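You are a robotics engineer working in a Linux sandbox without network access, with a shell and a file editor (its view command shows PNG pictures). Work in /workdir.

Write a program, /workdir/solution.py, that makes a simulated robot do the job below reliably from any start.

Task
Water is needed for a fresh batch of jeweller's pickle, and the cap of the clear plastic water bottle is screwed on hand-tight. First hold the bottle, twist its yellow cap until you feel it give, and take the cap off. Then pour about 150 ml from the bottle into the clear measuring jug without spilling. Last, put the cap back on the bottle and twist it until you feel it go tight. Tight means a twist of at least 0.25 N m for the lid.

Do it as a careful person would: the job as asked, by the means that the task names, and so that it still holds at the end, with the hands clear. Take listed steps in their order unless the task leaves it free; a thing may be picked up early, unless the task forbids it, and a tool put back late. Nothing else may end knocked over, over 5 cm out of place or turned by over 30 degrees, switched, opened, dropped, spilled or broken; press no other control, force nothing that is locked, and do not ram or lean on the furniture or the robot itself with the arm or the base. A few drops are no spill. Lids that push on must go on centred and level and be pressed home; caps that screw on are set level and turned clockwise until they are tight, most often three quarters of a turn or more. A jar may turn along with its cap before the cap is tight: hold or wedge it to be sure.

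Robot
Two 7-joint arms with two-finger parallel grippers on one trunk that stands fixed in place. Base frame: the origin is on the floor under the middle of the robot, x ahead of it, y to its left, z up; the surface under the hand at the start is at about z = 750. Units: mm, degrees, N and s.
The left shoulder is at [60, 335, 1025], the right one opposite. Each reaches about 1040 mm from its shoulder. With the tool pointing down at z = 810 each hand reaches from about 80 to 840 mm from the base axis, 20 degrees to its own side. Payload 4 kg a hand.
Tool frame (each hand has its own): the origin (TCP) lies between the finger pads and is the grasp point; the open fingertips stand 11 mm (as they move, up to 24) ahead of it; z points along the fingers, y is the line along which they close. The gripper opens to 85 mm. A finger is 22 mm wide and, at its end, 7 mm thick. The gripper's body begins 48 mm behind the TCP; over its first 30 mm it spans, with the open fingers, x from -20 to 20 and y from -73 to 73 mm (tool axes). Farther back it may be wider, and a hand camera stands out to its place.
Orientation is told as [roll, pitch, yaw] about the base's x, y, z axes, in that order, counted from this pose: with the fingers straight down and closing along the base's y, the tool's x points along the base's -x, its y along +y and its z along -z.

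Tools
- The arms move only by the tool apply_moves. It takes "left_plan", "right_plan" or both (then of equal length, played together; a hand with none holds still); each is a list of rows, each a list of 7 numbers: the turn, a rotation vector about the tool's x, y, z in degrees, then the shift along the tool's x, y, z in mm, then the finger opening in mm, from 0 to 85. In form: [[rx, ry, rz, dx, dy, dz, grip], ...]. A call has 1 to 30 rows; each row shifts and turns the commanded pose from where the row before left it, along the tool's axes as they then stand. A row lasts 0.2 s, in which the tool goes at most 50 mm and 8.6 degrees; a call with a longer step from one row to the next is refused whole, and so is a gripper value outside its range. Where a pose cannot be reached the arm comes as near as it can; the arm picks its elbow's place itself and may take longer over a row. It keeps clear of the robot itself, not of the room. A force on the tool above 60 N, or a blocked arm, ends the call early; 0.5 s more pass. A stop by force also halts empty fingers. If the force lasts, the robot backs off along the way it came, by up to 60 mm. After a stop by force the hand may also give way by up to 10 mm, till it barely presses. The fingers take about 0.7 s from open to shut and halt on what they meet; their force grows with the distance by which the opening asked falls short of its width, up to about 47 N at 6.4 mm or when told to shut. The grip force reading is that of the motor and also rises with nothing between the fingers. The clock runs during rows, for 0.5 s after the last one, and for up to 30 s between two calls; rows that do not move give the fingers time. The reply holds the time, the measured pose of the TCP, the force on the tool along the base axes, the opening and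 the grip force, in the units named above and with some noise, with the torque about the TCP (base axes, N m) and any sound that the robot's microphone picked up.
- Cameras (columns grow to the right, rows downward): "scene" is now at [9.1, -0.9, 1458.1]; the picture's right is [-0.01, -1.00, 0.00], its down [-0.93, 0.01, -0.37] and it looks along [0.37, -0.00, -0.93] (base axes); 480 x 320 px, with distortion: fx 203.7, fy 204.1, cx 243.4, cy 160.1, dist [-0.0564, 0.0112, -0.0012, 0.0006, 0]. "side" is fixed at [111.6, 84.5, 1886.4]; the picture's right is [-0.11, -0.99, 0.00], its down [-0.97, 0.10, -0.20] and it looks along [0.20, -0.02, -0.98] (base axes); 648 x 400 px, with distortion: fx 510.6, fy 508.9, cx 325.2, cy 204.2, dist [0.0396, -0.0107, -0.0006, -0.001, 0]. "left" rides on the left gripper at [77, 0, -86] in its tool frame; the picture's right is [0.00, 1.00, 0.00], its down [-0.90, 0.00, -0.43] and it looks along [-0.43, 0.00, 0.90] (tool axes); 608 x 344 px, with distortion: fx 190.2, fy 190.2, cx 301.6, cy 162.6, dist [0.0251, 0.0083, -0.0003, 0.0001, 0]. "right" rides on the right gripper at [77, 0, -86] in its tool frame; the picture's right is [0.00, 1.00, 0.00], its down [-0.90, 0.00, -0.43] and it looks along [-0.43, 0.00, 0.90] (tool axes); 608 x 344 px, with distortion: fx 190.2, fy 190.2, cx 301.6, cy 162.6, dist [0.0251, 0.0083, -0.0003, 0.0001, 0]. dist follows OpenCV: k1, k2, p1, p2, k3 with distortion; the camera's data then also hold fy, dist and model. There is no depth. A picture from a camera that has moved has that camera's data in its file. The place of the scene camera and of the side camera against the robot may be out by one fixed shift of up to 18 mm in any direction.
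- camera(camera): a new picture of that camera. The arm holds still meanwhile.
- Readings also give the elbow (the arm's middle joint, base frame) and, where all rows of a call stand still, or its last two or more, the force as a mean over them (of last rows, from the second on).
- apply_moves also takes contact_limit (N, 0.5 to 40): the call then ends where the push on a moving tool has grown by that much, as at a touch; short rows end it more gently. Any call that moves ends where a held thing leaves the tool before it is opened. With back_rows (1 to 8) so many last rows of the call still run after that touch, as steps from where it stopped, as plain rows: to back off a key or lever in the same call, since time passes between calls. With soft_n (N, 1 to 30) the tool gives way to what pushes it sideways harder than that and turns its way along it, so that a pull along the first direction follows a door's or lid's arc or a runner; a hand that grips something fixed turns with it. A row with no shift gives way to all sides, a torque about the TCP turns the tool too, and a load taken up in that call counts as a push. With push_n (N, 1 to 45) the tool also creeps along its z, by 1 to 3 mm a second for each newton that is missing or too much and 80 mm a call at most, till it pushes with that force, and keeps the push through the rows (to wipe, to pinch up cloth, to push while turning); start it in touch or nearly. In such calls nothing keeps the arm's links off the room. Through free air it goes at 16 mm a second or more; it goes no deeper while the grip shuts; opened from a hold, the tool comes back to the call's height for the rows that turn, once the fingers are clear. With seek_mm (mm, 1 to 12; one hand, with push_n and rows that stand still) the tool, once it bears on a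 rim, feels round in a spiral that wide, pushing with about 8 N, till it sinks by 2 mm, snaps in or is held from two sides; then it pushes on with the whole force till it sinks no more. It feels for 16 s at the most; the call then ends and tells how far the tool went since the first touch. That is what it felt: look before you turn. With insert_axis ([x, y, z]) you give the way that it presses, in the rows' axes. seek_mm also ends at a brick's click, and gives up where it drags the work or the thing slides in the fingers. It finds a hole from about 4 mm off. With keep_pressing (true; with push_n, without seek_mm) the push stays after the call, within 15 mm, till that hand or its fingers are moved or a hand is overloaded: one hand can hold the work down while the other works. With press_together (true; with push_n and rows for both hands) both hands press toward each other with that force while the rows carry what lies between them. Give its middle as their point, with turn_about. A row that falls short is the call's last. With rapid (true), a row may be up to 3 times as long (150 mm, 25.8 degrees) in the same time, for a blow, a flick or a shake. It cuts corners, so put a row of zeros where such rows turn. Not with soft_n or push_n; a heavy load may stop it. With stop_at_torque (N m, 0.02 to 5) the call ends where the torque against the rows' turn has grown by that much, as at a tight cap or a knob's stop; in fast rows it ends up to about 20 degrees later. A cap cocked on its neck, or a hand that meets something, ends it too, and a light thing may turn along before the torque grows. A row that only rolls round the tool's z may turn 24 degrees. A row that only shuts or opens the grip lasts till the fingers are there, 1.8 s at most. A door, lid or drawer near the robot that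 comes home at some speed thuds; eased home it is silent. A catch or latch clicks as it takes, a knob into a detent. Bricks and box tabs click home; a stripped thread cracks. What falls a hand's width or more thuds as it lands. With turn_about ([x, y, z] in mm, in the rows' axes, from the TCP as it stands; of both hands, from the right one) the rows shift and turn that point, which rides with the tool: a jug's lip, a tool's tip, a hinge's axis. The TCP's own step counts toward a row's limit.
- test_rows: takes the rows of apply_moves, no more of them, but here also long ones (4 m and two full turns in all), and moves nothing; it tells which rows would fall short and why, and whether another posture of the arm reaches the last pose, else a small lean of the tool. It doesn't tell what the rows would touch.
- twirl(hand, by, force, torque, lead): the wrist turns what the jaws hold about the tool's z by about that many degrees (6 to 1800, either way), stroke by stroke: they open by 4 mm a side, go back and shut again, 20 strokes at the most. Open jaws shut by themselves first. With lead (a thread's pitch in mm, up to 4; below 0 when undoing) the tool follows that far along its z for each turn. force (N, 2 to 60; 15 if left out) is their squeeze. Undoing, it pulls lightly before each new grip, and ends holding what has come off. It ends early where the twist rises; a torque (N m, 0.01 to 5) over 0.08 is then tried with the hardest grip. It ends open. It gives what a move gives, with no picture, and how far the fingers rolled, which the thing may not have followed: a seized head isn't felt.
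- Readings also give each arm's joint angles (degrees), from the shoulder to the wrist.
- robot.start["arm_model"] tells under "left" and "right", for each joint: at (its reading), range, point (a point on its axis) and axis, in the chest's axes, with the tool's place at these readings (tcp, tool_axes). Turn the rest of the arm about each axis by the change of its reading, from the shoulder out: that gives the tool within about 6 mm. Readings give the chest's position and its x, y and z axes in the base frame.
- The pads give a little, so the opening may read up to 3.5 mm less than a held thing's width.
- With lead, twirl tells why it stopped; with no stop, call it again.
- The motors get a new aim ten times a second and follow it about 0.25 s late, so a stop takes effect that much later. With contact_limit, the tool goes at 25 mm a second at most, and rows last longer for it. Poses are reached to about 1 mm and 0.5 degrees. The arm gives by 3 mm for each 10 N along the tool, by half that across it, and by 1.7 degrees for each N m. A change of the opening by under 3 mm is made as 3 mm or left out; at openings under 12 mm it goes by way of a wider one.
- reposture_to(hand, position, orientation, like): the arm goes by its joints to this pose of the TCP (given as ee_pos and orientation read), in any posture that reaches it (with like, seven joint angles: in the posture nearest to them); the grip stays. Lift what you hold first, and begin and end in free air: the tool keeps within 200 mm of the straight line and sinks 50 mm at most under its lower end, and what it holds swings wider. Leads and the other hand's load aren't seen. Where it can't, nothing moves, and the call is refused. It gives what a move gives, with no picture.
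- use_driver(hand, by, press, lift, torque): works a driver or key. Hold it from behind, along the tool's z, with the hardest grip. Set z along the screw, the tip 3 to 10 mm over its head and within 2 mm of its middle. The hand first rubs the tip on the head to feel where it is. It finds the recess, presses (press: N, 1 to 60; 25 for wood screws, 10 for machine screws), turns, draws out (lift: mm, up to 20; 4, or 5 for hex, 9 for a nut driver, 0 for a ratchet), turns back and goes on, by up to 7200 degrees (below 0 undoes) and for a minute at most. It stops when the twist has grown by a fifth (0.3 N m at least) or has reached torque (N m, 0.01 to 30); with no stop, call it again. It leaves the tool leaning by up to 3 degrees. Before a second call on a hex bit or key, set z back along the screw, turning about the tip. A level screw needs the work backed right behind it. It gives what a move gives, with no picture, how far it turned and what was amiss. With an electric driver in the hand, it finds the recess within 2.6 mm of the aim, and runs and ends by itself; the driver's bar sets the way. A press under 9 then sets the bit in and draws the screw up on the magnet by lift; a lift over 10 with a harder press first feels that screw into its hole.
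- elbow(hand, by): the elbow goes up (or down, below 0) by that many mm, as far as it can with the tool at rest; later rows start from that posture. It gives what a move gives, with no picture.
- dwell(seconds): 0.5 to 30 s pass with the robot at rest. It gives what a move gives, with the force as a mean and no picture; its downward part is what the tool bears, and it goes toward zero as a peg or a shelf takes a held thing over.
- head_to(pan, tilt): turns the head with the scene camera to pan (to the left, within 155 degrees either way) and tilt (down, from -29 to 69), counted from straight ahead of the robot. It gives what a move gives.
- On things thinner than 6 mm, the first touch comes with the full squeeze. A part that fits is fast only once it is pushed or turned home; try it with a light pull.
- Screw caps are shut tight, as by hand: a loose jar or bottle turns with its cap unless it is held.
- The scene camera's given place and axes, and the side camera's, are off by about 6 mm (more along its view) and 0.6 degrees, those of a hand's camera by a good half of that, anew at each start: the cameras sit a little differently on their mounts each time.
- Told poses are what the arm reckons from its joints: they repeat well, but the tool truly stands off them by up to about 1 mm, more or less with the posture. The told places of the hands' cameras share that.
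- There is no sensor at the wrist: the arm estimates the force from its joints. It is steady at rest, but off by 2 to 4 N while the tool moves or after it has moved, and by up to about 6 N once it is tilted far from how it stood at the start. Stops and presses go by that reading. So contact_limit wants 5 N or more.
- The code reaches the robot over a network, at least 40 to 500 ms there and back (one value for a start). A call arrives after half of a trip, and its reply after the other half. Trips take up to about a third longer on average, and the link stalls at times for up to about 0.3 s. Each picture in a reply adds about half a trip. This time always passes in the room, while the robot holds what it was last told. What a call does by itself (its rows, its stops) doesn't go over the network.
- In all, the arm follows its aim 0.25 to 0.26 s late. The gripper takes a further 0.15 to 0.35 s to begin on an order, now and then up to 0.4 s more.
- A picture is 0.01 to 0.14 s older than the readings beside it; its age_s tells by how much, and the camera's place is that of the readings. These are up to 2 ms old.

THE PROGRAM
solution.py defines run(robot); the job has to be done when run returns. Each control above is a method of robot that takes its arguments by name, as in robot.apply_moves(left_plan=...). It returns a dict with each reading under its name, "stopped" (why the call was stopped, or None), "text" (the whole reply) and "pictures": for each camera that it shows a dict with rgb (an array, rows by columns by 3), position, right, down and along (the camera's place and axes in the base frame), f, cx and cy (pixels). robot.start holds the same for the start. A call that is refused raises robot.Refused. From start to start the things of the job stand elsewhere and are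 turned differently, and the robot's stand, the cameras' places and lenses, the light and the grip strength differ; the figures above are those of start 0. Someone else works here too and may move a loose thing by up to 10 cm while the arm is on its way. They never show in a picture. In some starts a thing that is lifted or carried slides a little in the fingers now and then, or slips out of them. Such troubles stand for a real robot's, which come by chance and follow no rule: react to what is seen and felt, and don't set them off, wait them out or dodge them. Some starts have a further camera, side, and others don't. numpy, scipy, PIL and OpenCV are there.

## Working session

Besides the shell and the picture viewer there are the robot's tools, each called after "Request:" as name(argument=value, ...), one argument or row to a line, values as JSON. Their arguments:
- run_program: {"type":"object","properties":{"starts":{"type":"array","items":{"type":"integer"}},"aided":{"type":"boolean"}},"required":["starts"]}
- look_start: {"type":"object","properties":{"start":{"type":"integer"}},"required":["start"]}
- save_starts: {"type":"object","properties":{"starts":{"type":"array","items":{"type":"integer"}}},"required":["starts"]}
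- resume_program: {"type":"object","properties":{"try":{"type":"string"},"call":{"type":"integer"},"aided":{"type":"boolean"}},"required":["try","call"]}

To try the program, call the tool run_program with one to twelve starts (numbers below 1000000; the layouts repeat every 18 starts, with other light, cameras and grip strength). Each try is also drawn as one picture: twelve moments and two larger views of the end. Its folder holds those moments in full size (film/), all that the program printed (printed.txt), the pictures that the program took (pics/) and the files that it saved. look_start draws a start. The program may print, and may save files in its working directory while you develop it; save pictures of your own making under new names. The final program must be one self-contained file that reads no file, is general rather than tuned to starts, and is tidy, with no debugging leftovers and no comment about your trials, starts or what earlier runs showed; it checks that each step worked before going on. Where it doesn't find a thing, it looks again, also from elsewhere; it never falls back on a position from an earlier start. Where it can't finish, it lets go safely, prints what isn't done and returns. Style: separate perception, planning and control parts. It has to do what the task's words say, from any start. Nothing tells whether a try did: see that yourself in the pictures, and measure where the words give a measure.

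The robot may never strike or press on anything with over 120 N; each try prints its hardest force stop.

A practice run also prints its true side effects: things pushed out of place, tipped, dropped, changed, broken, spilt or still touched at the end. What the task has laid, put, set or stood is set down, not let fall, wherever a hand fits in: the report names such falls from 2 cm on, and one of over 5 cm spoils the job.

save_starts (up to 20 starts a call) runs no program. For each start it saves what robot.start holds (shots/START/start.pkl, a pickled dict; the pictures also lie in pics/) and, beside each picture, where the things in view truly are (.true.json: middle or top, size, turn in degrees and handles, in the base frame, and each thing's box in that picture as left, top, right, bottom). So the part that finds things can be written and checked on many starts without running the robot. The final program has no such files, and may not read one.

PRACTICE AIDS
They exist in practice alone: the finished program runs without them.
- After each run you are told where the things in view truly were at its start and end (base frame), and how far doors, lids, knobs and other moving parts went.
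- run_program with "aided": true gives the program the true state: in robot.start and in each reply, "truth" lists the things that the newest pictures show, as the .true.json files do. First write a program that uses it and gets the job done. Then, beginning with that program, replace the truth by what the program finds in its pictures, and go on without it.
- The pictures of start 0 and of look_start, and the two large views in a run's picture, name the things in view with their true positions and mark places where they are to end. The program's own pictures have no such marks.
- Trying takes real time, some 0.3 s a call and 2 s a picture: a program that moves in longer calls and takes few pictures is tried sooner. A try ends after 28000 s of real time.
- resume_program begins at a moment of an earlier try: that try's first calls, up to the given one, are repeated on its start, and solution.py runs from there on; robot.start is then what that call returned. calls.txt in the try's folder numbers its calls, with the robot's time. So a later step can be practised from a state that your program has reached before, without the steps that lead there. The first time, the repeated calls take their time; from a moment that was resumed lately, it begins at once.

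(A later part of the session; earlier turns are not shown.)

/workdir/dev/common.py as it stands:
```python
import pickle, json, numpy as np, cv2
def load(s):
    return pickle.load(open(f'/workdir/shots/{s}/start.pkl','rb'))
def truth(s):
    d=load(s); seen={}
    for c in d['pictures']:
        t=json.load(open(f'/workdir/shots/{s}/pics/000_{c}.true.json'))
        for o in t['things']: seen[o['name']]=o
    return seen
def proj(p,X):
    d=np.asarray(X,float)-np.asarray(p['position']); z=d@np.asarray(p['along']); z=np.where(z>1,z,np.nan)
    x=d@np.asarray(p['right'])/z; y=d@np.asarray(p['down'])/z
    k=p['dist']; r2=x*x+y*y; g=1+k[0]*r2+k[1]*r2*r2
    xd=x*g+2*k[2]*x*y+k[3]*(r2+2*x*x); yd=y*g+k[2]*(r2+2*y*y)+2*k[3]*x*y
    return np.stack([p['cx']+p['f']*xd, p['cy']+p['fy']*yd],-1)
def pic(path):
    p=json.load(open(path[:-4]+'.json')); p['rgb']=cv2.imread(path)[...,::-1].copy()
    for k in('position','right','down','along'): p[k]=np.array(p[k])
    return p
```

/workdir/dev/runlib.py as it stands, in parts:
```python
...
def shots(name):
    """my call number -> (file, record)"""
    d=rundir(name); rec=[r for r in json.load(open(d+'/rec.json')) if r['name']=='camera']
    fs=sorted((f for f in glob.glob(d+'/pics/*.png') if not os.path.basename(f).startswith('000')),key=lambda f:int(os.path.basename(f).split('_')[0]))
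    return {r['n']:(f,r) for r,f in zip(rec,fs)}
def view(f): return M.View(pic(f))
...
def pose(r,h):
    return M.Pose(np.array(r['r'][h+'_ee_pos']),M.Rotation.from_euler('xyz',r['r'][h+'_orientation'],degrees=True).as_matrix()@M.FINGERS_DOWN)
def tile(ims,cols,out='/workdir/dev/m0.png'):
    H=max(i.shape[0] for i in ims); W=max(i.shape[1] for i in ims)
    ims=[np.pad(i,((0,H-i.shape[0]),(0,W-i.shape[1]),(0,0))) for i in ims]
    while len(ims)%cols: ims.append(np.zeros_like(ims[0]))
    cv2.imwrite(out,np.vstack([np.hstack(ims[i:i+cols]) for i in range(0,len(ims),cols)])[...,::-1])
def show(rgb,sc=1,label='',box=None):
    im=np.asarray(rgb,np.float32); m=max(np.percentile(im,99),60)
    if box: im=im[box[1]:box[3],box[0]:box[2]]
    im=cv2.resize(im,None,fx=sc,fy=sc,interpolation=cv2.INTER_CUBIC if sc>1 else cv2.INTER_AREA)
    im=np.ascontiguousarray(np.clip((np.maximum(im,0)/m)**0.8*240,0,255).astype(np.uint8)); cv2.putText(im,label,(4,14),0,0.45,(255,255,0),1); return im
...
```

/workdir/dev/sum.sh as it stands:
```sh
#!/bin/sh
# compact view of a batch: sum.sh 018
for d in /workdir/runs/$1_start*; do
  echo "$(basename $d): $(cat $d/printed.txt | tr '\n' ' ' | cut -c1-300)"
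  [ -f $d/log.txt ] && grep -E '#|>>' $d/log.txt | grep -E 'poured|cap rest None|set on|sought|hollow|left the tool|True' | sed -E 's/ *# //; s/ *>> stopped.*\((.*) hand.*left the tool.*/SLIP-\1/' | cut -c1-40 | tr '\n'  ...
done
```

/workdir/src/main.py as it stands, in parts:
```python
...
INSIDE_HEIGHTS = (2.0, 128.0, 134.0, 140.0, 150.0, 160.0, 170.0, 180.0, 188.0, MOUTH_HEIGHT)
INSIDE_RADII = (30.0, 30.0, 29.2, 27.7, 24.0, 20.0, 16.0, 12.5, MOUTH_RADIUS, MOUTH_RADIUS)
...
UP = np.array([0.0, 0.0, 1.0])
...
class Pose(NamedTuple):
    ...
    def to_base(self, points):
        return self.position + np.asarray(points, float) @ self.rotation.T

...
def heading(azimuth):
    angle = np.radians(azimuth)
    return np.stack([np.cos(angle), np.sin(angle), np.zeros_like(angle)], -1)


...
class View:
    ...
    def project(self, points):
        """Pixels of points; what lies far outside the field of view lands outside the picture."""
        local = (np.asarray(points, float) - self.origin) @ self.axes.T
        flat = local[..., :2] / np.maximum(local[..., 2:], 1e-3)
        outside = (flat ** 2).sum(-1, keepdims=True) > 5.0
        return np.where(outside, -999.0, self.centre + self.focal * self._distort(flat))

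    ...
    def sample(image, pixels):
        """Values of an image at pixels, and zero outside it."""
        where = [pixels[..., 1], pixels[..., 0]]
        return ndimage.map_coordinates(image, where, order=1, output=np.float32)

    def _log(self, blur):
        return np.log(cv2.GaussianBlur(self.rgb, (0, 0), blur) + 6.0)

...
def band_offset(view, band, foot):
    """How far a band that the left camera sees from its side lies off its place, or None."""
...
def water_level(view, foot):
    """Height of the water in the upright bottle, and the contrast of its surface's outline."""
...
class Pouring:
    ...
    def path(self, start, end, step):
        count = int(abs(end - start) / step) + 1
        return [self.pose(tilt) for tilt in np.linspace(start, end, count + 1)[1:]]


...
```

Request:
run_program(
  starts=[1008,1009,1010,1011,1012,1013,1014,1015,1016,1017,1018,1019],
)

```text
start 1008: the program ran to its end; ended at 389 s after 168 calls; force stops 0; side effects: none; picture: runs/018_start1008/film.png
truly, at the start (base frame, mm): water bottle middle [392.0, 246.0, 856.0], turned 14.0 degrees; measuring jug middle [388.0, -236.0, 822.0], turned -81.0 degrees; lid middle [392.0, 246.0, 960.0], turned 14.0 degrees; lilac case lid middle [672.0, 53.0, 822.0], turned to -0.0 degrees (shut 0.0, open 105.0); steel heat shield middle [689.0, -95.0, 785.0], turned 90.0 degrees; lilac case middle [672.0, 53.0, 784.0], turned 90.0 degrees
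truly, at the end (base frame, mm): water bottle middle [392.0, 246.0, 856.0], turned 12.0 degrees; measuring jug middle [388.0, -236.0, 822.0], turned -81.0 degrees; lid middle [392.0, 246.0, 960.0], turned -111.0 degrees; butane can middle [677.0, 350.0, 833.0], turned 90.0 degrees; brush pot middle [660.0, -480.0, 792.0], turned 90.0 degrees; lilac case lid middle [672.0, 53.0, 822.0], turned to -0.0 degrees (shut 0.0, open 105.0); flux brush middle [634.0, -339.0, 753.0], turned 94.0 degrees; lilac case middle [672.0, 53.0, 784.0], turned 90.0 degrees
truly, parts that move: lilac case lid turns from 0 (shut) to 105 (open) degrees: -0 at the start, -0 to -0 on the way, -0 at the end; torch igniter button slides from 0 (shut) to 5 (open) mm: -0 at the start, -0 to -0 on the way, -0 at the end; torch gas knob turns from 0 (shut) to 120 (open) degrees: 0 at the start, 0 to 0 on the way, 0 at the end; third hand swivel turns from -80 (shut) to 80 (open) degrees: 0 at the start, 0 to 0 on the way, 0 at the end; third hand arm turns from -25 (shut) to 50 (open) degrees: 0 at the start, 0 to 0 on the way, 0 at the end; third hand jaw turns from 0 (shut) to 10 (open) degrees: -0 at the start, -0 to -0 on the way, -0 at the end
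Poured about 168 ml.
The cap went tight after 277 degrees.

start 1009: the program ran to its end; ended at 560 s after 230 calls; force stops 0; side effects: none; picture: runs/018_start1009/film.png
truly, at the start (base frame, mm): water bottle middle [216.0, 108.0, 856.0], turned 80.0 degrees; measuring jug middle [335.0, -232.0, 822.0], turned -131.0 degrees; lid middle [216.0, 108.0, 960.0], turned 80.0 degrees; butane can middle [422.0, 350.0, 833.0], turned 90.0 degrees; torch igniter button middle [665.0, 225.0, 897.0], slid to -0.0 (shut 0.0, open 5.0); torch gas knob middle [665.0, 250.0, 875.0], turned to 0.0 degrees (shut 0.0, open 120.0); lilac case lid middle [522.0, 53.0, 822.0], turned to -0.0 degrees (shut 0.0, open 105.0); butane blowtorch middle [665.0, 209.0, 821.0], turned 90.0 degrees; lilac case middle [522.0, 53.0, 784.0], turned 90.0 degrees; steel heat shield middle [539.0, -95.0, 785.0], turned 90.0 degrees; ring cone middle [442.0, 450.0, 789.0], turned 90.0 degrees
truly, at the end (base frame, mm): water bottle middle [217.0, 107.0, 856.0], turned 70.0 degrees; measuring jug middle [335.0, -232.0, 822.0], turned -131.0 degrees; lid middle [217.0, 107.0, 960.0], turned -14.0 degrees; brush pot middle [510.0, -480.0, 792.0], turned 90.0 degrees; flux brush middle [484.0, -339.0, 753.0], turned 94.0 degrees; lilac case lid middle [522.0, 53.0, 822.0], turned to -0.0 degrees (shut 0.0, open 105.0); bench lamp middle [610.0, -576.0, 985.0], turned 90.0 degrees; butane can middle [422.0, 350.0, 833.0], turned 90.0 degrees; flux dish middle [570.0, -350.0, 760.0], turned 90.0 degrees; lilac case middle [522.0, 53.0, 784.0], turned 90.0 degrees; quench bowl middle [555.0, -225.0, 773.0], turned 90.0 degrees; steel heat shield middle [539.0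, -95.0, 785.0], turned 90.0 degrees
truly, parts that move: torch igniter button slides from 0 (shut) to 5 (open) mm: -0 at the start, -0 to -0 on the way, -0 at the end; torch gas knob turns from 0 (shut) to 120 (open) degrees: 0 at the start, 0 to 0 on the way, 0 at the end; lilac case lid turns from 0 (shut) to 105 (open) degrees: -0 at the start, -0 to -0 on the way, -0 at the end; third hand swivel turns from -80 (shut) to 80 (open) degrees: 0 at the start, 0 to 0 on the way, 0 at the end; third hand jaw turns from 0 (shut) to 10 (open) degrees: -0 at the start, -0 to -0 on the way, -0 at the end; third hand arm turns from -25 (shut) to 50 (open) degrees: 0 at the start, 0 to 0 on the way, 0 at the end; lamp button slides from 0 (shut) to 3 (open) mm: -0 at the start, -0 to -0 on the way, -0 at the end
Poured about 157 ml.
The cap went tight after 280 degrees.

start 1010: the program ran to its end; ended at 388 s after 172 calls; force stops 0; side effects: none; picture: runs/018_start1010/film.png
truly, at the start (base frame, mm): water bottle middle [286.0, -17.0, 856.0], turned 169.0 degrees; measuring jug middle [307.0, -328.0, 822.0], turned 169.0 degrees; lid middle [286.0, -17.0, 960.0], turned 169.0 degrees; lilac case lid middle [522.0, 104.0, 822.0], turned to -0.0 degrees (shut 0.0, open 105.0); steel heat shield middle [539.0, -45.0, 785.0], turned 90.0 degrees; third hand swivel middle [640.0, -71.0, 818.0], turned to 0.0 degrees (shut -80.0, open 80.0); lilac case middle [521.0, 104.0, 784.0], turned 90.0 degrees; third hand arm middle [660.0, -101.0, 818.0], turned to 0.0 degrees (shut -25.0, open 50.0); third hand jaw middle [670.0, -139.0, 826.0], turned to -0.0 degrees (shut 0.0, open 10.0); torch igniter button middle [665.0, 275.0, 897.0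], slid to -0.0 (shut 0.0, open 5.0); quench bowl middle [555.0, -175.0, 773.0], turned 90.0 degrees; third hand stand middle [640.0, -71.0, 781.0], turned 90.0 degrees; torch gas knob middle [665.0, 300.0, 875.0], turned to 0.0 degrees (shut 0.0, open 120.0)
truly, at the end (base frame, mm): water bottle middle [287.0, -16.0, 856.0], turned 153.0 degrees; measuring jug middle [307.0, -328.0, 822.0], turned 169.0 degrees; lid middle [287.0, -16.0, 960.0], turned -157.0 degrees; bench lamp middle [610.0, -526.0, 985.0], turned 90.0 degrees; brush pot middle [510.0, -430.0, 792.0], turned 90.0 degrees; lilac case lid middle [522.0, 104.0, 822.0], turned to -0.0 degrees (shut 0.0, open 105.0); lilac case middle [521.0, 104.0, 784.0], turned 90.0 degrees; butane can middle [480.0, 322.0, 833.0], turned 90.0 degrees; steel heat shield middle [539.0, -45.0, 785.0], turned 90.0 degrees; flux brush middle [484.0, -289.0, 753.0], turned 94.0 degrees; bench lamp plug middle [550.0, -868.0, 900.0], turned -180.0 degrees
truly, parts that move: lilac case lid turns from 0 (shut) to 105 (open) degrees: -0 at the start, -0 to -0 on the way, -0 at the end; third hand swivel turns from -80 (shut) to 80 (open) degrees: 0 at the start, 0 to 0 on the way, 0 at the end; third hand arm turns from -25 (shut) to 50 (open) degrees: 0 at the start, 0 to 0 on the way, 0 at the end; third hand jaw turns from 0 (shut) to 10 (open) degrees: -0 at the start, -0 to -0 on the way, -0 at the end; torch igniter button slides from 0 (shut) to 5 (open) mm: -0 at the start, -0 to -0 on the way, -0 at the end; torch gas knob turns from 0 (shut) to 120 (open) degrees: 0 at the start, 0 to 0 on the way, 0 at the end; lamp button slides from 0 (shut) to 3 (open) mm: -0 at the start, -0 to -0 on the way, -0 at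 the end
Poured about 158 ml.
The cap went tight after 366 degrees.

start 1011: the program ran to its end; ended at 344 s after 132 calls; force stops 0; side effects: none; picture: runs/018_start1011/film.png
truly, at the start (base frame, mm): water bottle middle [274.0, 76.0, 856.0], turned -170.0 degrees; measuring jug middle [306.0, -196.0, 822.0], turned -98.0 degrees; lid middle [274.0, 76.0, 960.0], turned -170.0 degrees; lilac case lid middle [572.0, 154.0, 822.0], turned to -0.0 degrees (shut 0.0, open 105.0); butane can middle [530.0, 353.0, 833.0], turned 90.0 degrees; lilac case middle [571.0, 154.0, 784.0], turned 90.0 degrees; steel heat shield middle [588.0, 5.0, 785.0], turned 90.0 degrees; torch igniter button middle [715.0, 325.0, 897.0], slid to -0.0 (shut 0.0, open 5.0); torch gas knob middle [715.0, 350.0, 875.0], turned to 0.0 degrees (shut 0.0, open 120.0); third hand swivel middle [690.0, -21.0, 818.0], turned to 0.0 degrees (shut -80.0, open 80.0); butane blowtorch middle [715.0, 310.0, 821.0], turned 90.0 degrees
truly, at the end (base frame, mm): water bottle middle [273.0, 75.0, 856.0], turned -177.0 degrees; measuring jug middle [306.0, -196.0, 822.0], turned -98.0 degrees; lid middle [273.0, 75.0, 960.0], turned -44.0 degrees; brush pot middle [560.0, -380.0, 792.0], turned 90.0 degrees; bench lamp middle [660.0, -476.0, 985.0], turned 90.0 degrees; lilac case lid middle [572.0, 154.0, 822.0], turned to -0.0 degrees (shut 0.0, open 105.0); flux brush middle [534.0, -239.0, 753.0], turned 94.0 degrees; butane can middle [530.0, 353.0, 833.0], turned 90.0 degrees; lamp button middle [614.0, -516.0, 776.0], slid to -0.0 (shut 0.0, open 3.0)
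truly, parts that move: lilac case lid turns from 0 (shut) to 105 (open) degrees: -0 at the start, -0 to -0 on the way, -0 at the end; torch igniter button slides from 0 (shut) to 5 (open) mm: -0 at the start, -0 to -0 on the way, -0 at the end; torch gas knob turns from 0 (shut) to 120 (open) degrees: 0 at the start, 0 to 0 on the way, 0 at the end; third hand swivel turns from -80 (shut) to 80 (open) degrees: 0 at the start, 0 to 0 on the way, 0 at the end; lamp button slides from 0 (shut) to 3 (open) mm: -0 at the start, -0 to -0 on the way, -0 at the end; third hand arm turns from -25 (shut) to 50 (open) degrees: 0 at the start, 0 to 0 on the way, 0 at the end; third hand jaw turns from 0 (shut) to 10 (open) degrees: -0 at the start, -0 to -0 on the way, -0 at the end
Poured about 151 ml.
The cap went tight after 277 degrees.

start 1012: the program ran to its end; ended at 409 s after 163 calls; force stops 0; side effects: none; picture: runs/018_start1012/film.png
truly, at the start (base frame, mm): water bottle middle [215.0, 186.0, 856.0], turned -17.0 degrees; measuring jug middle [248.0, -27.0, 822.0], turned 99.0 degrees; butane can middle [413.0, 450.0, 833.0], turned 90.0 degrees; lid middle [215.0, 186.0, 960.0], turned -17.0 degrees; ring cone middle [433.0, 550.0, 789.0], turned 90.0 degrees; lilac case lid middle [522.0, 153.0, 822.0], turned to -0.0 degrees (shut 0.0, open 105.0); vice jaw middle [574.0, 690.0, 803.0], slid to 0.0 (shut 0.0, open 38.0); steel heat shield middle [539.0, 5.0, 785.0], turned 90.0 degrees; third hand swivel middle [640.0, -21.0, 818.0], turned to 0.0 degrees (shut -80.0, open 80.0); lilac case middle [522.0, 153.0, 784.0], turned 90.0 degrees; vice crank middle [649.0, 707.0, 797.0], turned to 0.0 degrees (shut 0.0, open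 3420.0); third hand arm middle [660.0, -51.0, 818.0], turned to 0.0 degrees (shut -25.0, open 50.0); torch gas knob middle [665.0, 350.0, 875.0], turned to 0.0 degrees (shut 0.0, open 120.0); third hand jaw middle [670.0, -89.0, 826.0], turned to -0.0 degrees (shut 0.0, open 10.0); torch igniter button middle [665.0, 325.0, 897.0], slid to -0.0 (shut 0.0, open 5.0); quench bowl middle [555.0, -125.0, 773.0], turned 90.0 degrees
truly, at the end (base frame, mm): water bottle middle [214.0, 185.0, 856.0], turned -19.0 degrees; measuring jug middle [248.0, -27.0, 822.0], turned 99.0 degrees; lid middle [214.0, 185.0, 960.0], turned 102.0 degrees; butane can middle [413.0, 450.0, 833.0], turned 90.0 degrees; flux brush middle [484.0, -239.0, 753.0], turned 94.0 degrees; brush pot middle [510.0, -380.0, 792.0], turned 90.0 degrees; quench bowl middle [555.0, -125.0, 773.0], turned 90.0 degrees; flux dish middle [570.0, -250.0, 760.0], turned 90.0 degrees; lilac case lid middle [522.0, 153.0, 822.0], turned to -0.0 degrees (shut 0.0, open 105.0)
truly, parts that move: lilac case lid turns from 0 (shut) to 105 (open) degrees: -0 at the start, -0 to -0 on the way, -0 at the end; vice jaw slides from 0 (shut) to 38 (open) mm: 0 at the start, 0 to 0 on the way, 0 at the end; third hand swivel turns from -80 (shut) to 80 (open) degrees: 0 at the start, 0 to 0 on the way, 0 at the end; vice crank turns from 0 (shut) to 3420 (open) degrees: 0 at the start, 0 to 0 on the way, 0 at the end; third hand arm turns from -25 (shut) to 50 (open) degrees: 0 at the start, 0 to 0 on the way, 0 at the end; torch gas knob turns from 0 (shut) to 120 (open) degrees: 0 at the start, 0 to 0 on the way, 0 at the end; third hand jaw turns from 0 (shut) to 10 (open) degrees: -0 at the start, -0 to -0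 on the way, -0 at the end; torch igniter button slides from 0 (shut) to 5 (open) mm: -0 at the start, -0 to -0 on the way, -0 at the end
Poured about 154 ml.
The cap went tight after 276 degrees.

start 1013: the program ran to its end; ended at 361 s after 149 calls; force stops 0; side effects: none; picture: runs/018_start1013/film.png
truly, at the start (base frame, mm): water bottle middle [294.0, 76.0, 856.0], turned -20.0 degrees; measuring jug middle [246.0, -288.0, 822.0], turned 176.0 degrees; lid middle [294.0, 76.0, 960.0], turned -20.0 degrees; butane can middle [480.0, 220.0, 833.0], turned 90.0 degrees; lilac case lid middle [522.0, 53.0, 822.0], turned to -0.0 degrees (shut 0.0, open 105.0); torch igniter button middle [665.0, 225.0, 897.0], slid to -0.0 (shut 0.0, open 5.0)
truly, at the end (base frame, mm): water bottle middle [294.0, 75.0, 856.0], turned -27.0 degrees; measuring jug middle [246.0, -288.0, 822.0], turned 176.0 degrees; lid middle [294.0, 75.0, 960.0], turned 82.0 degrees; butane can middle [480.0, 220.0, 833.0], turned 90.0 degrees; brush pot middle [510.0, -480.0, 792.0], turned 90.0 degrees; lilac case lid middle [522.0, 53.0, 822.0], turned to -0.0 degrees (shut 0.0, open 105.0); bench lamp middle [610.0, -576.0, 985.0], turned 90.0 degrees; flux brush middle [484.0, -339.0, 753.0], turned 94.0 degrees; lilac case middle [522.0, 53.0, 784.0], turned 90.0 degrees; ring cone middle [500.0, 320.0, 789.0], turned 90.0 degrees
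truly, parts that move: lilac case lid turns from 0 (shut) to 105 (open) degrees: -0 at the start, -0 to -0 on the way, -0 at the end; torch igniter button slides from 0 (shut) to 5 (open) mm: -0 at the start, -0 to -0 on the way, -0 at the end; lamp button slides from 0 (shut) to 3 (open) mm: -0 at the start, -0 to -0 on the way, -0 at the end; torch gas knob turns from 0 (shut) to 120 (open) degrees: 0 at the start, 0 to 0 on the way, 0 at the end; third hand swivel turns from -80 (shut) to 80 (open) degrees: 0 at the start, 0 to 0 on the way, 0 at the end; third hand arm turns from -25 (shut) to 50 (open) degrees: 0 at the start, 0 to 0 on the way, 0 at the end; third hand jaw turns from 0 (shut) to 10 (open) degrees: -0 at the start, -0 to -0 on the way, -0 at the end
Poured about 146 ml.
The cap went tight after 276 degrees.

start 1014: the program ran to its end; ended at 363 s after 152 calls; force stops 0; side effects: none; picture: runs/018_start1014/film.png
truly, at the start (base frame, mm): water bottle middle [263.0, 261.0, 856.0], turned -102.0 degrees; measuring jug middle [342.0, -135.0, 822.0], turned 71.0 degrees; lid middle [263.0, 261.0, 960.0], turned -102.0 degrees; butane can middle [405.0, 400.0, 833.0], turned 90.0 degrees; lilac case lid middle [522.0, 104.0, 822.0], turned to -0.0 degrees (shut 0.0, open 105.0); ring cone middle [425.0, 500.0, 789.0], turned 90.0 degrees; steel heat shield middle [539.0, -45.0, 785.0], turned 90.0 degrees; lilac case middle [521.0, 104.0, 784.0], turned 90.0 degrees; vice jaw middle [574.0, 640.0, 803.0], slid to 0.0 (shut 0.0, open 38.0); third hand swivel middle [640.0, -71.0, 818.0], turned to 0.0 degrees (shut -80.0, open 80.0); torch igniter button middle [665.0, 275.0, 897.0], slid to -0.0 (shut 0.0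, open 5.0)
truly, at the end (base frame, mm): water bottle middle [263.0, 249.0, 856.0], turned -105.0 degrees; measuring jug middle [342.0, -135.0, 822.0], turned 71.0 degrees; lid middle [263.0, 249.0, 960.0], turned 22.0 degrees; butane can middle [405.0, 400.0, 833.0], turned 90.0 degrees; brush pot middle [510.0, -430.0, 792.0], turned 90.0 degrees; flux brush middle [484.0, -289.0, 753.0], turned 94.0 degrees; flux dish middle [570.0, -300.0, 760.0], turned 90.0 degrees; bench lamp middle [610.0, -526.0, 985.0], turned 90.0 degrees; quench bowl middle [555.0, -175.0, 773.0], turned 90.0 degrees; ring cone middle [425.0, 500.0, 789.0], turned 90.0 degrees
truly, parts that move: lilac case lid turns from 0 (shut) to 105 (open) degrees: -0 at the start, -0 to -0 on the way, -0 at the end; vice jaw slides from 0 (shut) to 38 (open) mm: 0 at the start, 0 to 0 on the way, 0 at the end; third hand swivel turns from -80 (shut) to 80 (open) degrees: 0 at the start, 0 to 0 on the way, 0 at the end; torch igniter button slides from 0 (shut) to 5 (open) mm: -0 at the start, -0 to -0 on the way, -0 at the end; third hand arm turns from -25 (shut) to 50 (open) degrees: 0 at the start, 0 to 0 on the way, 0 at the end; third hand jaw turns from 0 (shut) to 10 (open) degrees: -0 at the start, -0 to -0 on the way, -0 at the end; lamp button slides from 0 (shut) to 3 (open) mm: -0 at the start, -0 to -0 on the way, -0 at the end; torch gas knob turns from 0 (shut) to 120 (open) degrees: 0 at the start, 0 to 0 on the way, 0 at the end
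Poured about 151 ml.
The cap went tight after 276 degrees.

start 1015: the program ran to its end; ended at 349 s after 134 calls; force stops 0; side effects: none; picture: runs/018_start1015/film.png
truly, at the start (base frame, mm): water bottle middle [292.0, 209.0, 856.0], turned -15.0 degrees; measuring jug middle [263.0, -270.0, 822.0], turned -116.0 degrees; lid middle [292.0, 209.0, 960.0], turned -15.0 degrees; butane can middle [480.0, 354.0, 833.0], turned 90.0 degrees; steel heat shield middle [539.0, 5.0, 785.0], turned 90.0 degrees; lilac case lid middle [522.0, 153.0, 822.0], turned to -0.0 degrees (shut 0.0, open 105.0); torch igniter button middle [665.0, 325.0, 897.0], slid to -0.0 (shut 0.0, open 5.0); third hand swivel middle [640.0, -21.0, 818.0], turned to 0.0 degrees (shut -80.0, open 80.0); lilac case middle [522.0, 153.0, 784.0], turned 90.0 degrees; quench bowl middle [555.0, -125.0, 773.0], turned 90.0 degrees; torch gas knob middle [665.0, 350.0, 875.0], turned to 0.0 degrees (shut 0.0, open 120.0); third hand arm middle [660.0, -51.0, 818.0], turned to 0.0 degrees (shut -25.0, open 50.0); third hand jaw middle [670.0, -89.0, 826.0], turned to -0.0 degrees (shut 0.0, open 10.0); ring cone middle [500.0, 454.0, 789.0], turned 90.0 degrees; third hand stand middle [640.0, -22.0, 781.0], turned 90.0 degrees; flux brush middle [484.0, -239.0, 753.0], turned 94.0 degrees
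truly, at the end (base frame, mm): water bottle middle [293.0, 207.0, 856.0], turned -17.0 degrees; measuring jug middle [263.0, -270.0, 822.0], turned -116.0 degrees; lid middle [293.0, 207.0, 960.0], turned 81.0 degrees; butane can middle [480.0, 354.0, 833.0], turned 90.0 degrees; brush pot middle [510.0, -380.0, 792.0], turned 90.0 degrees; bench lamp middle [610.0, -476.0, 985.0], turned 90.0 degrees; lilac case lid middle [522.0, 153.0, 822.0], turned to -0.0 degrees (shut 0.0, open 105.0); lamp button middle [564.0, -516.0, 776.0], slid to -0.0 (shut 0.0, open 3.0); flux brush middle [484.0, -239.0, 753.0], turned 94.0 degrees; torch igniter button middle [665.0, 325.0, 897.0], slid to -0.0 (shut 0.0, open 5.0); ring cone middle [500.0, 454.0, 789.0], turned 90.0 degrees
truly, parts that move: lilac case lid turns from 0 (shut) to 105 (open) degrees: -0 at the start, -0 to -0 on the way, -0 at the end; torch igniter button slides from 0 (shut) to 5 (open) mm: -0 at the start, -0 to -0 on the way, -0 at the end; third hand swivel turns from -80 (shut) to 80 (open) degrees: 0 at the start, 0 to 0 on the way, 0 at the end; torch gas knob turns from 0 (shut) to 120 (open) degrees: 0 at the start, 0 to 0 on the way, 0 at the end; third hand arm turns from -25 (shut) to 50 (open) degrees: 0 at the start, 0 to 0 on the way, 0 at the end; third hand jaw turns from 0 (shut) to 10 (open) degrees: -0 at the start, -0 to -0 on the way, -0 at the end; lamp button slides from 0 (shut) to 3 (open) mm: -0 at the start, -0 to -0 on the way, -0 at the end
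Poured about 147 ml.
The cap went tight after 277 degrees.

start 1016: the program ran to its end; ended at 350 s after 154 calls; force stops 0; side effects: none; picture: runs/018_start1016/film.png
truly, at the start (base frame, mm): water bottle middle [265.0, 263.0, 856.0], turned 60.0 degrees; measuring jug middle [366.0, -327.0, 822.0], turned -93.0 degrees; lid middle [265.0, 263.0, 960.0], turned 60.0 degrees; lilac case lid middle [522.0, 54.0, 822.0], turned to -0.0 degrees (shut 0.0, open 105.0); steel heat shield middle [539.0, -95.0, 785.0], turned 90.0 degrees; lilac case middle [521.0, 54.0, 784.0], turned 90.0 degrees; butane can middle [480.0, 407.0, 833.0], turned 90.0 degrees; third hand swivel middle [640.0, -121.0, 818.0], turned to 0.0 degrees (shut -80.0, open 80.0); torch igniter button middle [665.0, 225.0, 897.0], slid to -0.0 (shut 0.0, open 5.0); third hand arm middle [660.0, -151.0, 818.0], turned to 0.0 degrees (shut -25.0, open 50.0); third hand jaw middle [670.0, -189.0, 826.0], turned to -0.0 degrees (shut 0.0, open 10.0); torch gas knob middle [665.0, 250.0, 875.0], turned to 0.0 degrees (shut 0.0, open 120.0); third hand stand middle [640.0, -121.0, 781.0], turned 90.0 degrees; quench bowl middle [555.0, -225.0, 773.0], turned 90.0 degrees; butane blowtorch middle [665.0, 210.0, 821.0], turned 90.0 degrees
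truly, at the end (base frame, mm): water bottle middle [262.0, 251.0, 856.0], turned 57.0 degrees; measuring jug middle [366.0, -327.0, 822.0], turned -93.0 degrees; lid middle [262.0, 251.0, 960.0], turned -179.0 degrees; brush pot middle [510.0, -480.0, 792.0], turned 90.0 degrees; bench lamp middle [610.0, -576.0, 985.0], turned 90.0 degrees; butane can middle [480.0, 407.0, 833.0], turned 90.0 degrees; lamp button middle [564.0, -616.0, 776.0], slid to -0.0 (shut 0.0, open 3.0); flux brush middle [485.0, -339.0, 753.0], turned 94.0 degrees; flux dish middle [570.0, -350.0, 760.0], turned 90.0 degrees
truly, parts that move: lilac case lid turns from 0 (shut) to 105 (open) degrees: -0 at the start, -0 to -0 on the way, -0 at the end; third hand swivel turns from -80 (shut) to 80 (open) degrees: 0 at the start, 0 to 0 on the way, 0 at the end; torch igniter button slides from 0 (shut) to 5 (open) mm: -0 at the start, -0 to -0 on the way, -0 at the end; third hand arm turns from -25 (shut) to 50 (open) degrees: 0 at the start, 0 to 0 on the way, 0 at the end; third hand jaw turns from 0 (shut) to 10 (open) degrees: -0 at the start, -0 to -0 on the way, -0 at the end; torch gas knob turns from 0 (shut) to 120 (open) degrees: 0 at the start, 0 to 0 on the way, 0 at the end; lamp button slides from 0 (shut) to 3 (open) mm: -0 at the start, -0 to -0 on the way, -0 at the end; vice jaw slides from 0 (shut) to 38 (open) mm: 0 at the start, 0 to 0 on the way, 0 at the end
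Poured about 151 ml.
The cap went tight after 275 degrees.

start 1017: the program ran to its end; ended at 540 s after 242 calls; force stops 0; side effects: none; picture: runs/018_start1017/film.png
truly, at the start (base frame, mm): water bottle middle [384.0, 240.0, 856.0], turned 34.0 degrees; measuring jug middle [263.0, -344.0, 822.0], turned 20.0 degrees; lid middle [384.0, 240.0, 960.0], turned 34.0 degrees; butane can middle [405.0, 400.0, 833.0], turned 90.0 degrees; torch igniter button middle [665.0, 275.0, 897.0], slid to -0.0 (shut 0.0, open 5.0); steel heat shield middle [539.0, -45.0, 785.0], turned 90.0 degrees; lilac case lid middle [522.0, 103.0, 822.0], turned to -0.0 degrees (shut 0.0, open 105.0); torch gas knob middle [665.0, 300.0, 875.0], turned to 0.0 degrees (shut 0.0, open 120.0); third hand swivel middle [640.0, -71.0, 818.0], turned to 0.0 degrees (shut -80.0, open 80.0); quench bowl middle [555.0, -175.0, 773.0], turned 90.0 degrees; third hand arm middle [660.0, -101.0, 818.0], turned to 0.0 degrees (shut -25.0, open 50.0); third hand jaw middle [670.0, -139.0, 826.0], turned to -0.0 degrees (shut 0.0, open 10.0); lilac case middle [522.0, 103.0, 784.0], turned 90.0 degrees
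truly, at the end (base frame, mm): water bottle middle [384.0, 240.0, 856.0], turned 29.0 degrees; measuring jug middle [263.0, -344.0, 822.0], turned 20.0 degrees; lid middle [384.0, 240.0, 960.0], turned 160.0 degrees; butane can middle [405.0, 400.0, 833.0], turned 90.0 degrees; lilac case lid middle [522.0, 103.0, 822.0], turned to -0.0 degrees (shut 0.0, open 105.0); torch igniter button middle [665.0, 275.0, 897.0], slid to -0.0 (shut 0.0, open 5.0); lilac case middle [522.0, 103.0, 784.0], turned 90.0 degrees; butane blowtorch middle [665.0, 259.0, 821.0], turned 90.0 degrees; bench lamp middle [610.0, -526.0, 985.0], turned 90.0 degrees; brush pot middle [510.0, -430.0, 792.0], turned 90.0 degrees; ring cone middle [425.0, 500.0, 789.0], turned 90.0 degrees; steel heat shield middle [539.0, -45.0, 785.0], turned 90.0 degrees; lamp button middle [564.0, -566.0, 776.0], slid to -0.0 (shut 0.0, open 3.0)
truly, parts that move: torch igniter button slides from 0 (shut) to 5 (open) mm: -0 at the start, -0 to -0 on the way, -0 at the end; lilac case lid turns from 0 (shut) to 105 (open) degrees: -0 at the start, -0 to -0 on the way, -0 at the end; torch gas knob turns from 0 (shut) to 120 (open) degrees: 0 at the start, 0 to 0 on the way, 0 at the end; third hand swivel turns from -80 (shut) to 80 (open) degrees: 0 at the start, 0 to 0 on the way, 0 at the end; third hand arm turns from -25 (shut) to 50 (open) degrees: 0 at the start, 0 to 0 on the way, 0 at the end; third hand jaw turns from 0 (shut) to 10 (open) degrees: -0 at the start, -0 to -0 on the way, -0 at the end; lamp button slides from 0 (shut) to 3 (open) mm: -0 at the start, -0 to -0 on the way, -0 at the end
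Poured about 162 ml.
The cap went tight after 270 degrees.

start 1018: the program ran to its end; ended at 342 s after 146 calls; force stops 0; side effects: none; picture: runs/018_start1018/film.png
truly, at the start (base frame, mm): water bottle middle [281.0, 185.0, 856.0], turned -121.0 degrees; measuring jug middle [288.0, -413.0, 822.0], turned -18.0 degrees; lid middle [281.0, 185.0, 960.0], turned -121.0 degrees; lilac case lid middle [522.0, 53.0, 822.0], turned to -0.0 degrees (shut 0.0, open 105.0); steel heat shield middle [539.0, -95.0, 785.0], turned 90.0 degrees
truly, at the end (base frame, mm): water bottle middle [280.0, 183.0, 856.0], turned -118.0 degrees; measuring jug middle [288.0, -413.0, 822.0], turned -18.0 degrees; lid middle [280.0, 183.0, 960.0], turned -30.0 degrees; bench lamp middle [610.0, -576.0, 985.0], turned 90.0 degrees; brush pot middle [510.0, -480.0, 792.0], turned 90.0 degrees; butane can middle [545.0, 350.0, 833.0], turned 90.0 degrees; torch igniter button middle [665.0, 225.0, 897.0], slid to -0.0 (shut 0.0, open 5.0)
truly, parts that move: lilac case lid turns from 0 (shut) to 105 (open) degrees: -0 at the start, -0 to -0 on the way, -0 at the end; lamp button slides from 0 (shut) to 3 (open) mm: -0 at the start, -0 to -0 on the way, -0 at the end; torch igniter button slides from 0 (shut) to 5 (open) mm: -0 at the start, -0 to -0 on the way, -0 at the end; torch gas knob turns from 0 (shut) to 120 (open) degrees: 0 at the start, 0 to 0 on the way, 0 at the end; third hand swivel turns from -80 (shut) to 80 (open) degrees: 0 at the start, 0 to 0 on the way, 0 at the end; third hand arm turns from -25 (shut) to 50 (open) degrees: 0 at the start, 0 to 0 on the way, 0 at the end; third hand jaw turns from 0 (shut) to 10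 (open) degrees: -0 at the start, -0 to -0 on the way, -0 at the end
Poured about 150 ml.
The cap went tight after 276 degrees.

start 1019: the program ran to its end; ended at 394 s after 143 calls; force stops 0; side effects: none; picture: runs/018_start1019/film.png
truly, at the start (base frame, mm): water bottle middle [433.0, 112.0, 856.0], turned 22.0 degrees; measuring jug middle [353.0, -286.0, 822.0], turned 151.0 degrees; lid middle [433.0, 112.0, 960.0], turned 22.0 degrees; butane can middle [456.0, 400.0, 833.0], turned 90.0 degrees; lilac case lid middle [572.0, 104.0, 822.0], turned to -0.0 degrees (shut 0.0, open 105.0); torch igniter button middle [715.0, 275.0, 897.0], slid to -0.0 (shut 0.0, open 5.0); torch gas knob middle [715.0, 300.0, 875.0], turned to 0.0 degrees (shut 0.0, open 120.0); lilac case middle [571.0, 104.0, 784.0], turned 90.0 degrees; steel heat shield middle [589.0, -45.0, 785.0], turned 90.0 degrees; butane blowtorch middle [715.0, 260.0, 821.0], turned 90.0 degrees
truly, at the end (base frame, mm): water bottle middle [395.0, 118.0, 856.0], turned 23.0 degrees; measuring jug middle [353.0, -286.0, 822.0], turned 151.0 degrees; lid middle [395.0, 118.0, 960.0], turned 144.0 degrees; bench lamp middle [660.0, -526.0, 985.0], turned 90.0 degrees; brush pot middle [560.0, -430.0, 792.0], turned 90.0 degrees; butane can middle [456.0, 400.0, 833.0], turned 90.0 degrees; lilac case lid middle [572.0, 104.0, 822.0], turned to -0.0 degrees (shut 0.0, open 105.0); lamp button middle [614.0, -566.0, 776.0], slid to -0.0 (shut 0.0, open 3.0); flux brush middle [534.0, -289.0, 753.0], turned 94.0 degrees; torch igniter button middle [715.0, 275.0, 897.0], slid to -0.0 (shut 0.0, open 5.0); lilac case middle [571.0, 104.0, 784.0], turned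 90.0 degrees; torch gas knob middle [715.0, 300.0, 875.0], turned to 0.0 degrees (shut 0.0, open 120.0); flux dish middle [620.0, -300.0, 760.0], turned 90.0 degrees
truly, parts that move: lilac case lid turns from 0 (shut) to 105 (open) degrees: -0 at the start, -0 to -0 on the way, -0 at the end; torch igniter button slides from 0 (shut) to 5 (open) mm: -0 at the start, -0 to -0 on the way, -0 at the end; torch gas knob turns from 0 (shut) to 120 (open) degrees: 0 at the start, 0 to 0 on the way, 0 at the end; lamp button slides from 0 (shut) to 3 (open) mm: -0 at the start, -0 to -0 on the way, -0 at the end; third hand swivel turns from -80 (shut) to 80 (open) degrees: 0 at the start, 0 to 0 on the way, 0 at the end; third hand arm turns from -25 (shut) to 50 (open) degrees: 0 at the start, 0 to 0 on the way, 0 at the end; third hand jaw turns from 0 (shut) to 10 (open) degrees: -0 at the start, -0 to -0 on the way, -0 at the end
Poured about 151 ml.
The cap went tight after 272 degrees.
```

```bash
cd /workdir; sh dev/sum.sh 018 | grep -v Poured | cut -c1-220; for s in 1008 1017 1009; do echo == $s; grep -E '# (level|tilt|poured)' runs/018_start$s/log.txt | sed 's/ *# //; s/level /L/' | tr '\n' ';' | cut -c1-900; echo; done
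```

```text
poured 96.1 corr 2.59;poured 168.2 corr 1.69;hollow 1.18;set on -3.75 0.55;sought -5.65 [2.6 -1.8 -17.9];stroke 274.5 True;stroke 277.2 True;
poured 103.7 corr 2.09;poured 157.4 corr 2.09;SLIP-right;SLIP-right;hollow 0.334;set on 0.75 5.45;hollow 1.17;set on 0.25 3.25;sought -3.05 [-0.1 -2.6 -19.3];stroke 276.7 True;stroke 279.5 True;
poured 110.3 corr 1.95;poured 158.3 corr 1.68;hollow 1.28;set on -2.5 -2.1;stroke 364.1 True;stroke 366.5 True;
SLIP-right;poured 115.9 corr 1.77;poured 151.3 corr 1.73;hollow 1.04;set on -0.5 -2.7;stroke 274.2 True;stroke 276.5 True;
poured 104.6 corr 2.21;poured 154.1 corr 2.11;hollow 1.03;set on 2.25 0.15;sought 0.25 [-0.4 1.5 -18.0];hollow 1.04;set on 2 -0.2;stroke 273.8 True;stroke 276.3 True;
poured 106.0 corr 1.94;poured 145.6 corr 2.2;hollow 1.21;set on 6.25 -1.55;stroke 274.1 True;stroke 276.1 True;
poured 97.5 corr 2.52;poured 151.3 corr 2.68;hollow 1.03;set on 2 -0.1;stroke 273.7 True;stroke 275.8 True;
poured 103.2 corr 2.36;poured 147.0 corr 2.35;hollow 1.12;set on 0 -2.1;stroke 274.6 True;stroke 276.7 True;
poured 93.3 corr 2.49;poured 151.3 corr 2.52;hollow 0.849;set on 1.75 -0.15;stroke 260.6 True;stroke 272.2 True;stroke 274.8 True;
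poured 102.5 corr 1.98;poured 161.9 corr 1.4;hollow 1.07;set on 1.25 -1.55;stroke 267.0 True;stroke 269.5 True;
poured 94.7 corr 2.34;poured 149.9 corr 2.32;hollow 1.03;set on 0.5 4.9;sought -1.3 [-0.5 -2.9 -17.8];stroke 274.6 True;stroke 276.5 True;
poured 103.2 corr 2.01;poured 151.3 corr 1.93;hollow 1.1;set on 0.25 -1.55;stroke 268.5 True;stroke 271.8 True;
== 1008
L115.0 0.0533 319.5 [0.0 0.0 0.0];L115.0 0.0528 319.5 [-0.1 0.6 0.4];L115.0 0.0537 319.5 [0.2 -0.7 0.7];tilt 87.1 0.43 87.3;L81.0 0.0419 223.4 [-0.3 -0.1 -0.3];poured 96.1 corr 2.59;tilt 89.8 0.149 89.7;L55.5 0.0605 151.3 [0.2 -1.5 0.8];poured 168.2 corr 1.69;L54.0 0.0656 147.0 [0.2 -0.9 1.2];

== 1017
L112.5 0.0542 312.4 [0.0 0.0 0.0];L113.0 0.0563 313.8 [0.1 0.0 -0.3];L119.5 0.0506 332.2 [-12.0 -0.6 -2.9];tilt 87.4 0.205 87.3;L97.5 0.023 270.0 [-13.7 -0.0 -3.9];L95.0 0.0379 263.0 [-14.6 -0.1 -2.3];L81.0 0.0528 223.4 [3.7 -0.7 9.5];L76.5 0.0577 210.6 [0.0 0.0 0.0];L76.5 0.058 210.6 [-0.0 -0.0 -0.0];poured 102.5 corr 1.98;L82.5 0.0471 227.6 [-7.3 0.1 -2.0];L174.5 0.0307 437.8 [-23.6 0.3 -9.6];L94.0 0.0385 260.1 [-25.8 1.6 -5.5];L81.5 0.0534 224.8 [0.6 0.1 -0.3];L76.5 0.0586 210.6 [0.0 0.0 0.0];L83.0 0.0479 229.0 [-9.2 0.1 -2.2];L94.5 0.0252 261.5 [-13.3 -0.5 -7.3];L90.0 0.0414 248.8 [-12.5 0.2 -4.4];L81.0 0.0545 223.4 [2.1 0.5 3.1];L76.5 0.0582 210.6 [0.0 0.0 0.0];L78.0 0.0526 214.9 [0.3 -0.0 -0.0];L82.5 0.0434 227.6 [-4.9 -0.7 -2.8];tilt 89.5 0.538 89.4;L46.5 0.0583 125.8 [-5.1 -0.1 2.2];L35.0 0.0477 93.3 [-4.1 -0.4 7.2];L61.0 0.0585 166.8 [-3.8 -0.3 -15.0];L55.0 0.053 149.9 [0.0 0.0 

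== 1009
L136.0 0.0525 378.0 [0.0 0.0 0.0];L136.5 0.0556 379.3 [-0.3 0.2 0.7];L136.5 0.0584 379.3 [-0.0 -0.1 0.7];tilt 84.3 0.27 84.4;L99.5 0.0588 275.7 [-0.3 -1.0 0.6];poured 103.7 corr 2.09;tilt 86.5 0.293 86.9;L80.5 0.0668 222.0 [-0.4 -1.9 -0.3];poured 157.4 corr 2.09;L81.5 0.0661 224.8 [-0.7 -1.7 -1.6];
```

```bash
cd /workdir/dev; cat > /tmp/v.py <<'E'
import sys; sys.path.insert(0,'/workdir/dev')
from runlib import *
from scipy import ndimage
M.note=lambda *a:None
d='/workdir/runs/018_start1008'; S=shots(d); L=open(d+'/log.txt').read().split('\n')
ns=[int(L[i-1].split()[0]) for i,l in enumerate(L) if '# level' in l]; ims=[]
for n in ns[2:5]:
    f,r=S[n]; v=view(f); h=pose(r,'left'); foot=h.to_base(M.FOOT_IN_TOOL); foot=foot+M.band_offset(v,M.RING,foot)
    lev,c=M.water_level(v,foot); im=show(pic(f)['rgb'],4,'%d %.1f'%(n,lev))
    for p in v.project(foot+lev*M.UP+30*M.heading(np.arange(0,360,15.))): cv2.circle(im,tuple(((p+.5)*4).astype(int)),1,(255,0,0),-1)
    c=(v.project(foot+lev*M.UP)*4).astype(int); ims.append(im[max(c[1]-170,0):c[1]+170,c[0]-220:c[0]+220])
tile(ims,3)
E
python3 /tmp/v.py; grep -B7 -A2 '# tilt' ../runs/018_start1008/log.txt | grep -E ' L ' | sed -E 's/ \| M.*//; s/ M [-0-9. ]+ w/ w/' | cut -c1-130
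```

```text
77 L apply17  t=174 p 497.5 -230.4 985.5 o -83.5 22.2 11.3 F -2 -0.4 -2.4 w 58.4 q 24 51 -15 102 56 -58 52
79 L apply8  t=176 p 500.4 -230.6 967.1 o -86.6 11.7 10.3 F -2.3 1.7 -4.1 w 58.4 q 26 55 -12 102 53 -64 66
80 L apply21  t=181 p 500.8 -230.1 970.7 o -88.7 3.8 10.1 F -2.3 1.3 -1.9 w 58.4 q 26 56 -10 102 52 -68 74
81 L apply3  t=182 p 500.7 -230.1 970.9 o -89.3 2.6 10 F -3.3 1.2 -3.3 w 58.4 q 27 56 -10 102 52 -69 76
82 L dwell seconds=4 t=186 p 500.9 -230 971.1 o -89.3 2.6 10 F -3.2 1.2 -2.8 w 58.4 q 27 56 -10 102 52 -69 76
83 L apply7  t=188 p 500.5 -230.3 969 o -85.9 14.5 10.6 F -1.9 1.5 -1.7 w 58.4 q 25 54 -12 102 54 -63 63
84 L apply19  t=193 p 414.7 -222 1039.9 o 0.2 75.2 85.3 F -0.2 0.6 -3.9 w 58.4 q 16 41 -27 102 84 -45 -38
88 L apply19  t=199 p 499.9 -231.2 976 o -85 17 10.7 F -2.4 0.7 -2.4 w 58.4 q 24 53 -14 102 55 -60 59
90 L apply8  t=201 p 501.7 -230.9 969.9 o -88 6.7 10.1 F -2.5 1.6 -3.8 w 58.4 q 25 56 -12 102 53 -66 72
91 L apply15  t=205 p 501.5 -230.9 971.6 o -89.6 1 10 F -1.4 1.1 -1.3 w 58.4 q 26 56 -12 102 52 -68 78
92 L apply3  t=206 p 501 -230.7 971.9 o -89.7 0.3 10 F -0.7 -0.6 -1.7 w 58.4 q 26 56 -11 102 52 -68 79
93 L dwell seconds=4 t=211 p 501.2 -230.6 971.8 o -89.7 0.2 10 F -0.6 -0.6 -1.4 w 58.4 q 26 56 -11 102 52 -68 79
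94 L apply7  t=213 p 501.2 -230.5 967.1 o -86.5 11.8 10.4 F -1.3 0.1 -2 w 58.4 q 25 55 -12 102 53 -64 66
95 L apply20  t=217 p 414.9 -223.3 1040 o 1.7 74.8 86.7 F -2.7 0.5 -2.9 w 58.4 q 16 41 -27 102 85 -45 -39
```

View /workdir/dev/m0.png

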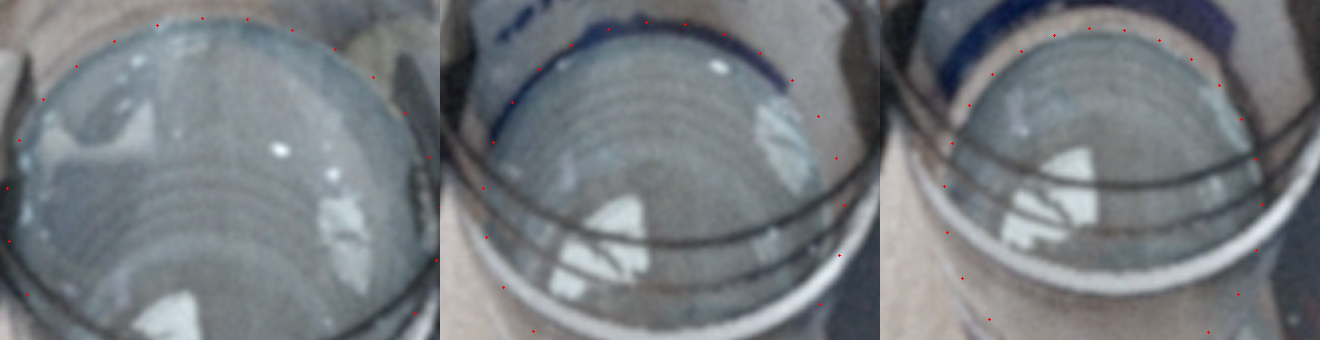

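```bash
cd /workdir/dev; cat > /tmp/v.py <<'E'
import sys,pickle; sys.path.insert(0,'/workdir/dev')
from runlib import *
from scipy import ndimage
from main import *
M.note=lambda *a:None
def level2(view,foot,thr):
    away = foot - view.origin
    arc = heading(np.degrees(np.arctan2(away[1], away[0])) + np.arange(-125.0, 126.0, 5.0))
    levels = np.arange(15.0, 175.0, 0.5)
    radii = np.interp(levels, INSIDE_HEIGHTS, INSIDE_RADII)
    rims = foot + levels[:, None, None] * UP + radii[:, None, None] * arc
    pixels = view.project(rims)
    outward = view.project(rims + arc) - pixels
    outward /= np.linalg.norm(outward, axis=-1, keepdims=True) + 1e-9
    step = sum(-np.sign(margin) / 2 * view.sample(view.water_tint, pixels + margin * outward) for margin in (-2.0, -1.0, 1.0, 2.0))
    log=view._log(0.8); blue=log[...,2]-log[...,1]
    b=np.array([view.sample(blue,pixels+m*outward) for m in (-2.,2.)])
    w=b.max(0)<np.median(b)+thr
    contrast = ndimage.gaussian_filter1d((np.clip(step, -0.08, 0.08)*w).sum(-1)/np.maximum(w.sum(-1),25), 2.0)
    best = np.argmax(contrast)
    return levels[best], contrast[best]
ims=[]; tot=0; C=[]
for d in sorted(glob.glob('/workdir/runs/01[013458]_*')):
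    if not os.path.exists(d+'/rec.json'): continue
    S=shots(d); L=open(d+'/log.txt').read().split('\n')
    for i,l in enumerate(L):
        if '# level' not in l or not L[i-1][0].isdigit(): continue
        n=int(L[i-1].split()[0])
        if n not in S: continue
        f,r=S[n]; v=view(f); h=pose(r,'left'); foot=h.to_base(M.FOOT_IN_TOOL); off=M.band_offset(v,M.RING,foot)
        if off is None or abs(h.rotation[2,2]+0.26)>0.05: continue
        sl=[float(x) for x in l.split('[')[-1].strip(' ]').split()] if '[' in l else [0,0,0]
        if np.hypot(sl[0]/1.4,sl[2]/3)>1.3: continue
        foot=foot+off; a=M.water_level(v,foot); b=level2(v,foot,.15); c=level2(v,foot,.25); tot+=1; C.append((a[1],b[1]))
        if abs(a[0]-b[0])>0.9 or abs(a[0]-c[0])>0.9:
            print(d[-13:],n,'%.1f %.3f | %.1f %.3f | %.1f %.3f'%(*a,*b,*c))
            im=show(pic(f)['rgb'],4)
            for lev,col in ((a[0],(255,0,0)),(b[0],(0,255,0))):
                for p in v.project(foot+lev*M.UP+30*M.heading(np.arange(0,360,20.))): cv2.circle(im,tuple(((p+.5)*4).astype(int)),1,col,-1)
            q=(v.project(foot+a[0]*M.UP)*4).astype(int); ims.append(im[max(q[1]-160,0):q[1]+20,q[0]-200:q[0]+200])
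print(tot,np.percentile(C,[0,2,10,50],axis=0).round(3))
tile(ims[:12],3)
E
python3 /tmp/v.py
```

```text
Traceback (most recent call last):
  File "/tmp/v.py", line 32, in <module>
    sl=[float(x) for x in l.split('[')[-1].strip(' ]').split()] if '[' in l else [0,0,0]
        ~~~~~^^^
ValueError: could not convert string to float: '8.0]'
```

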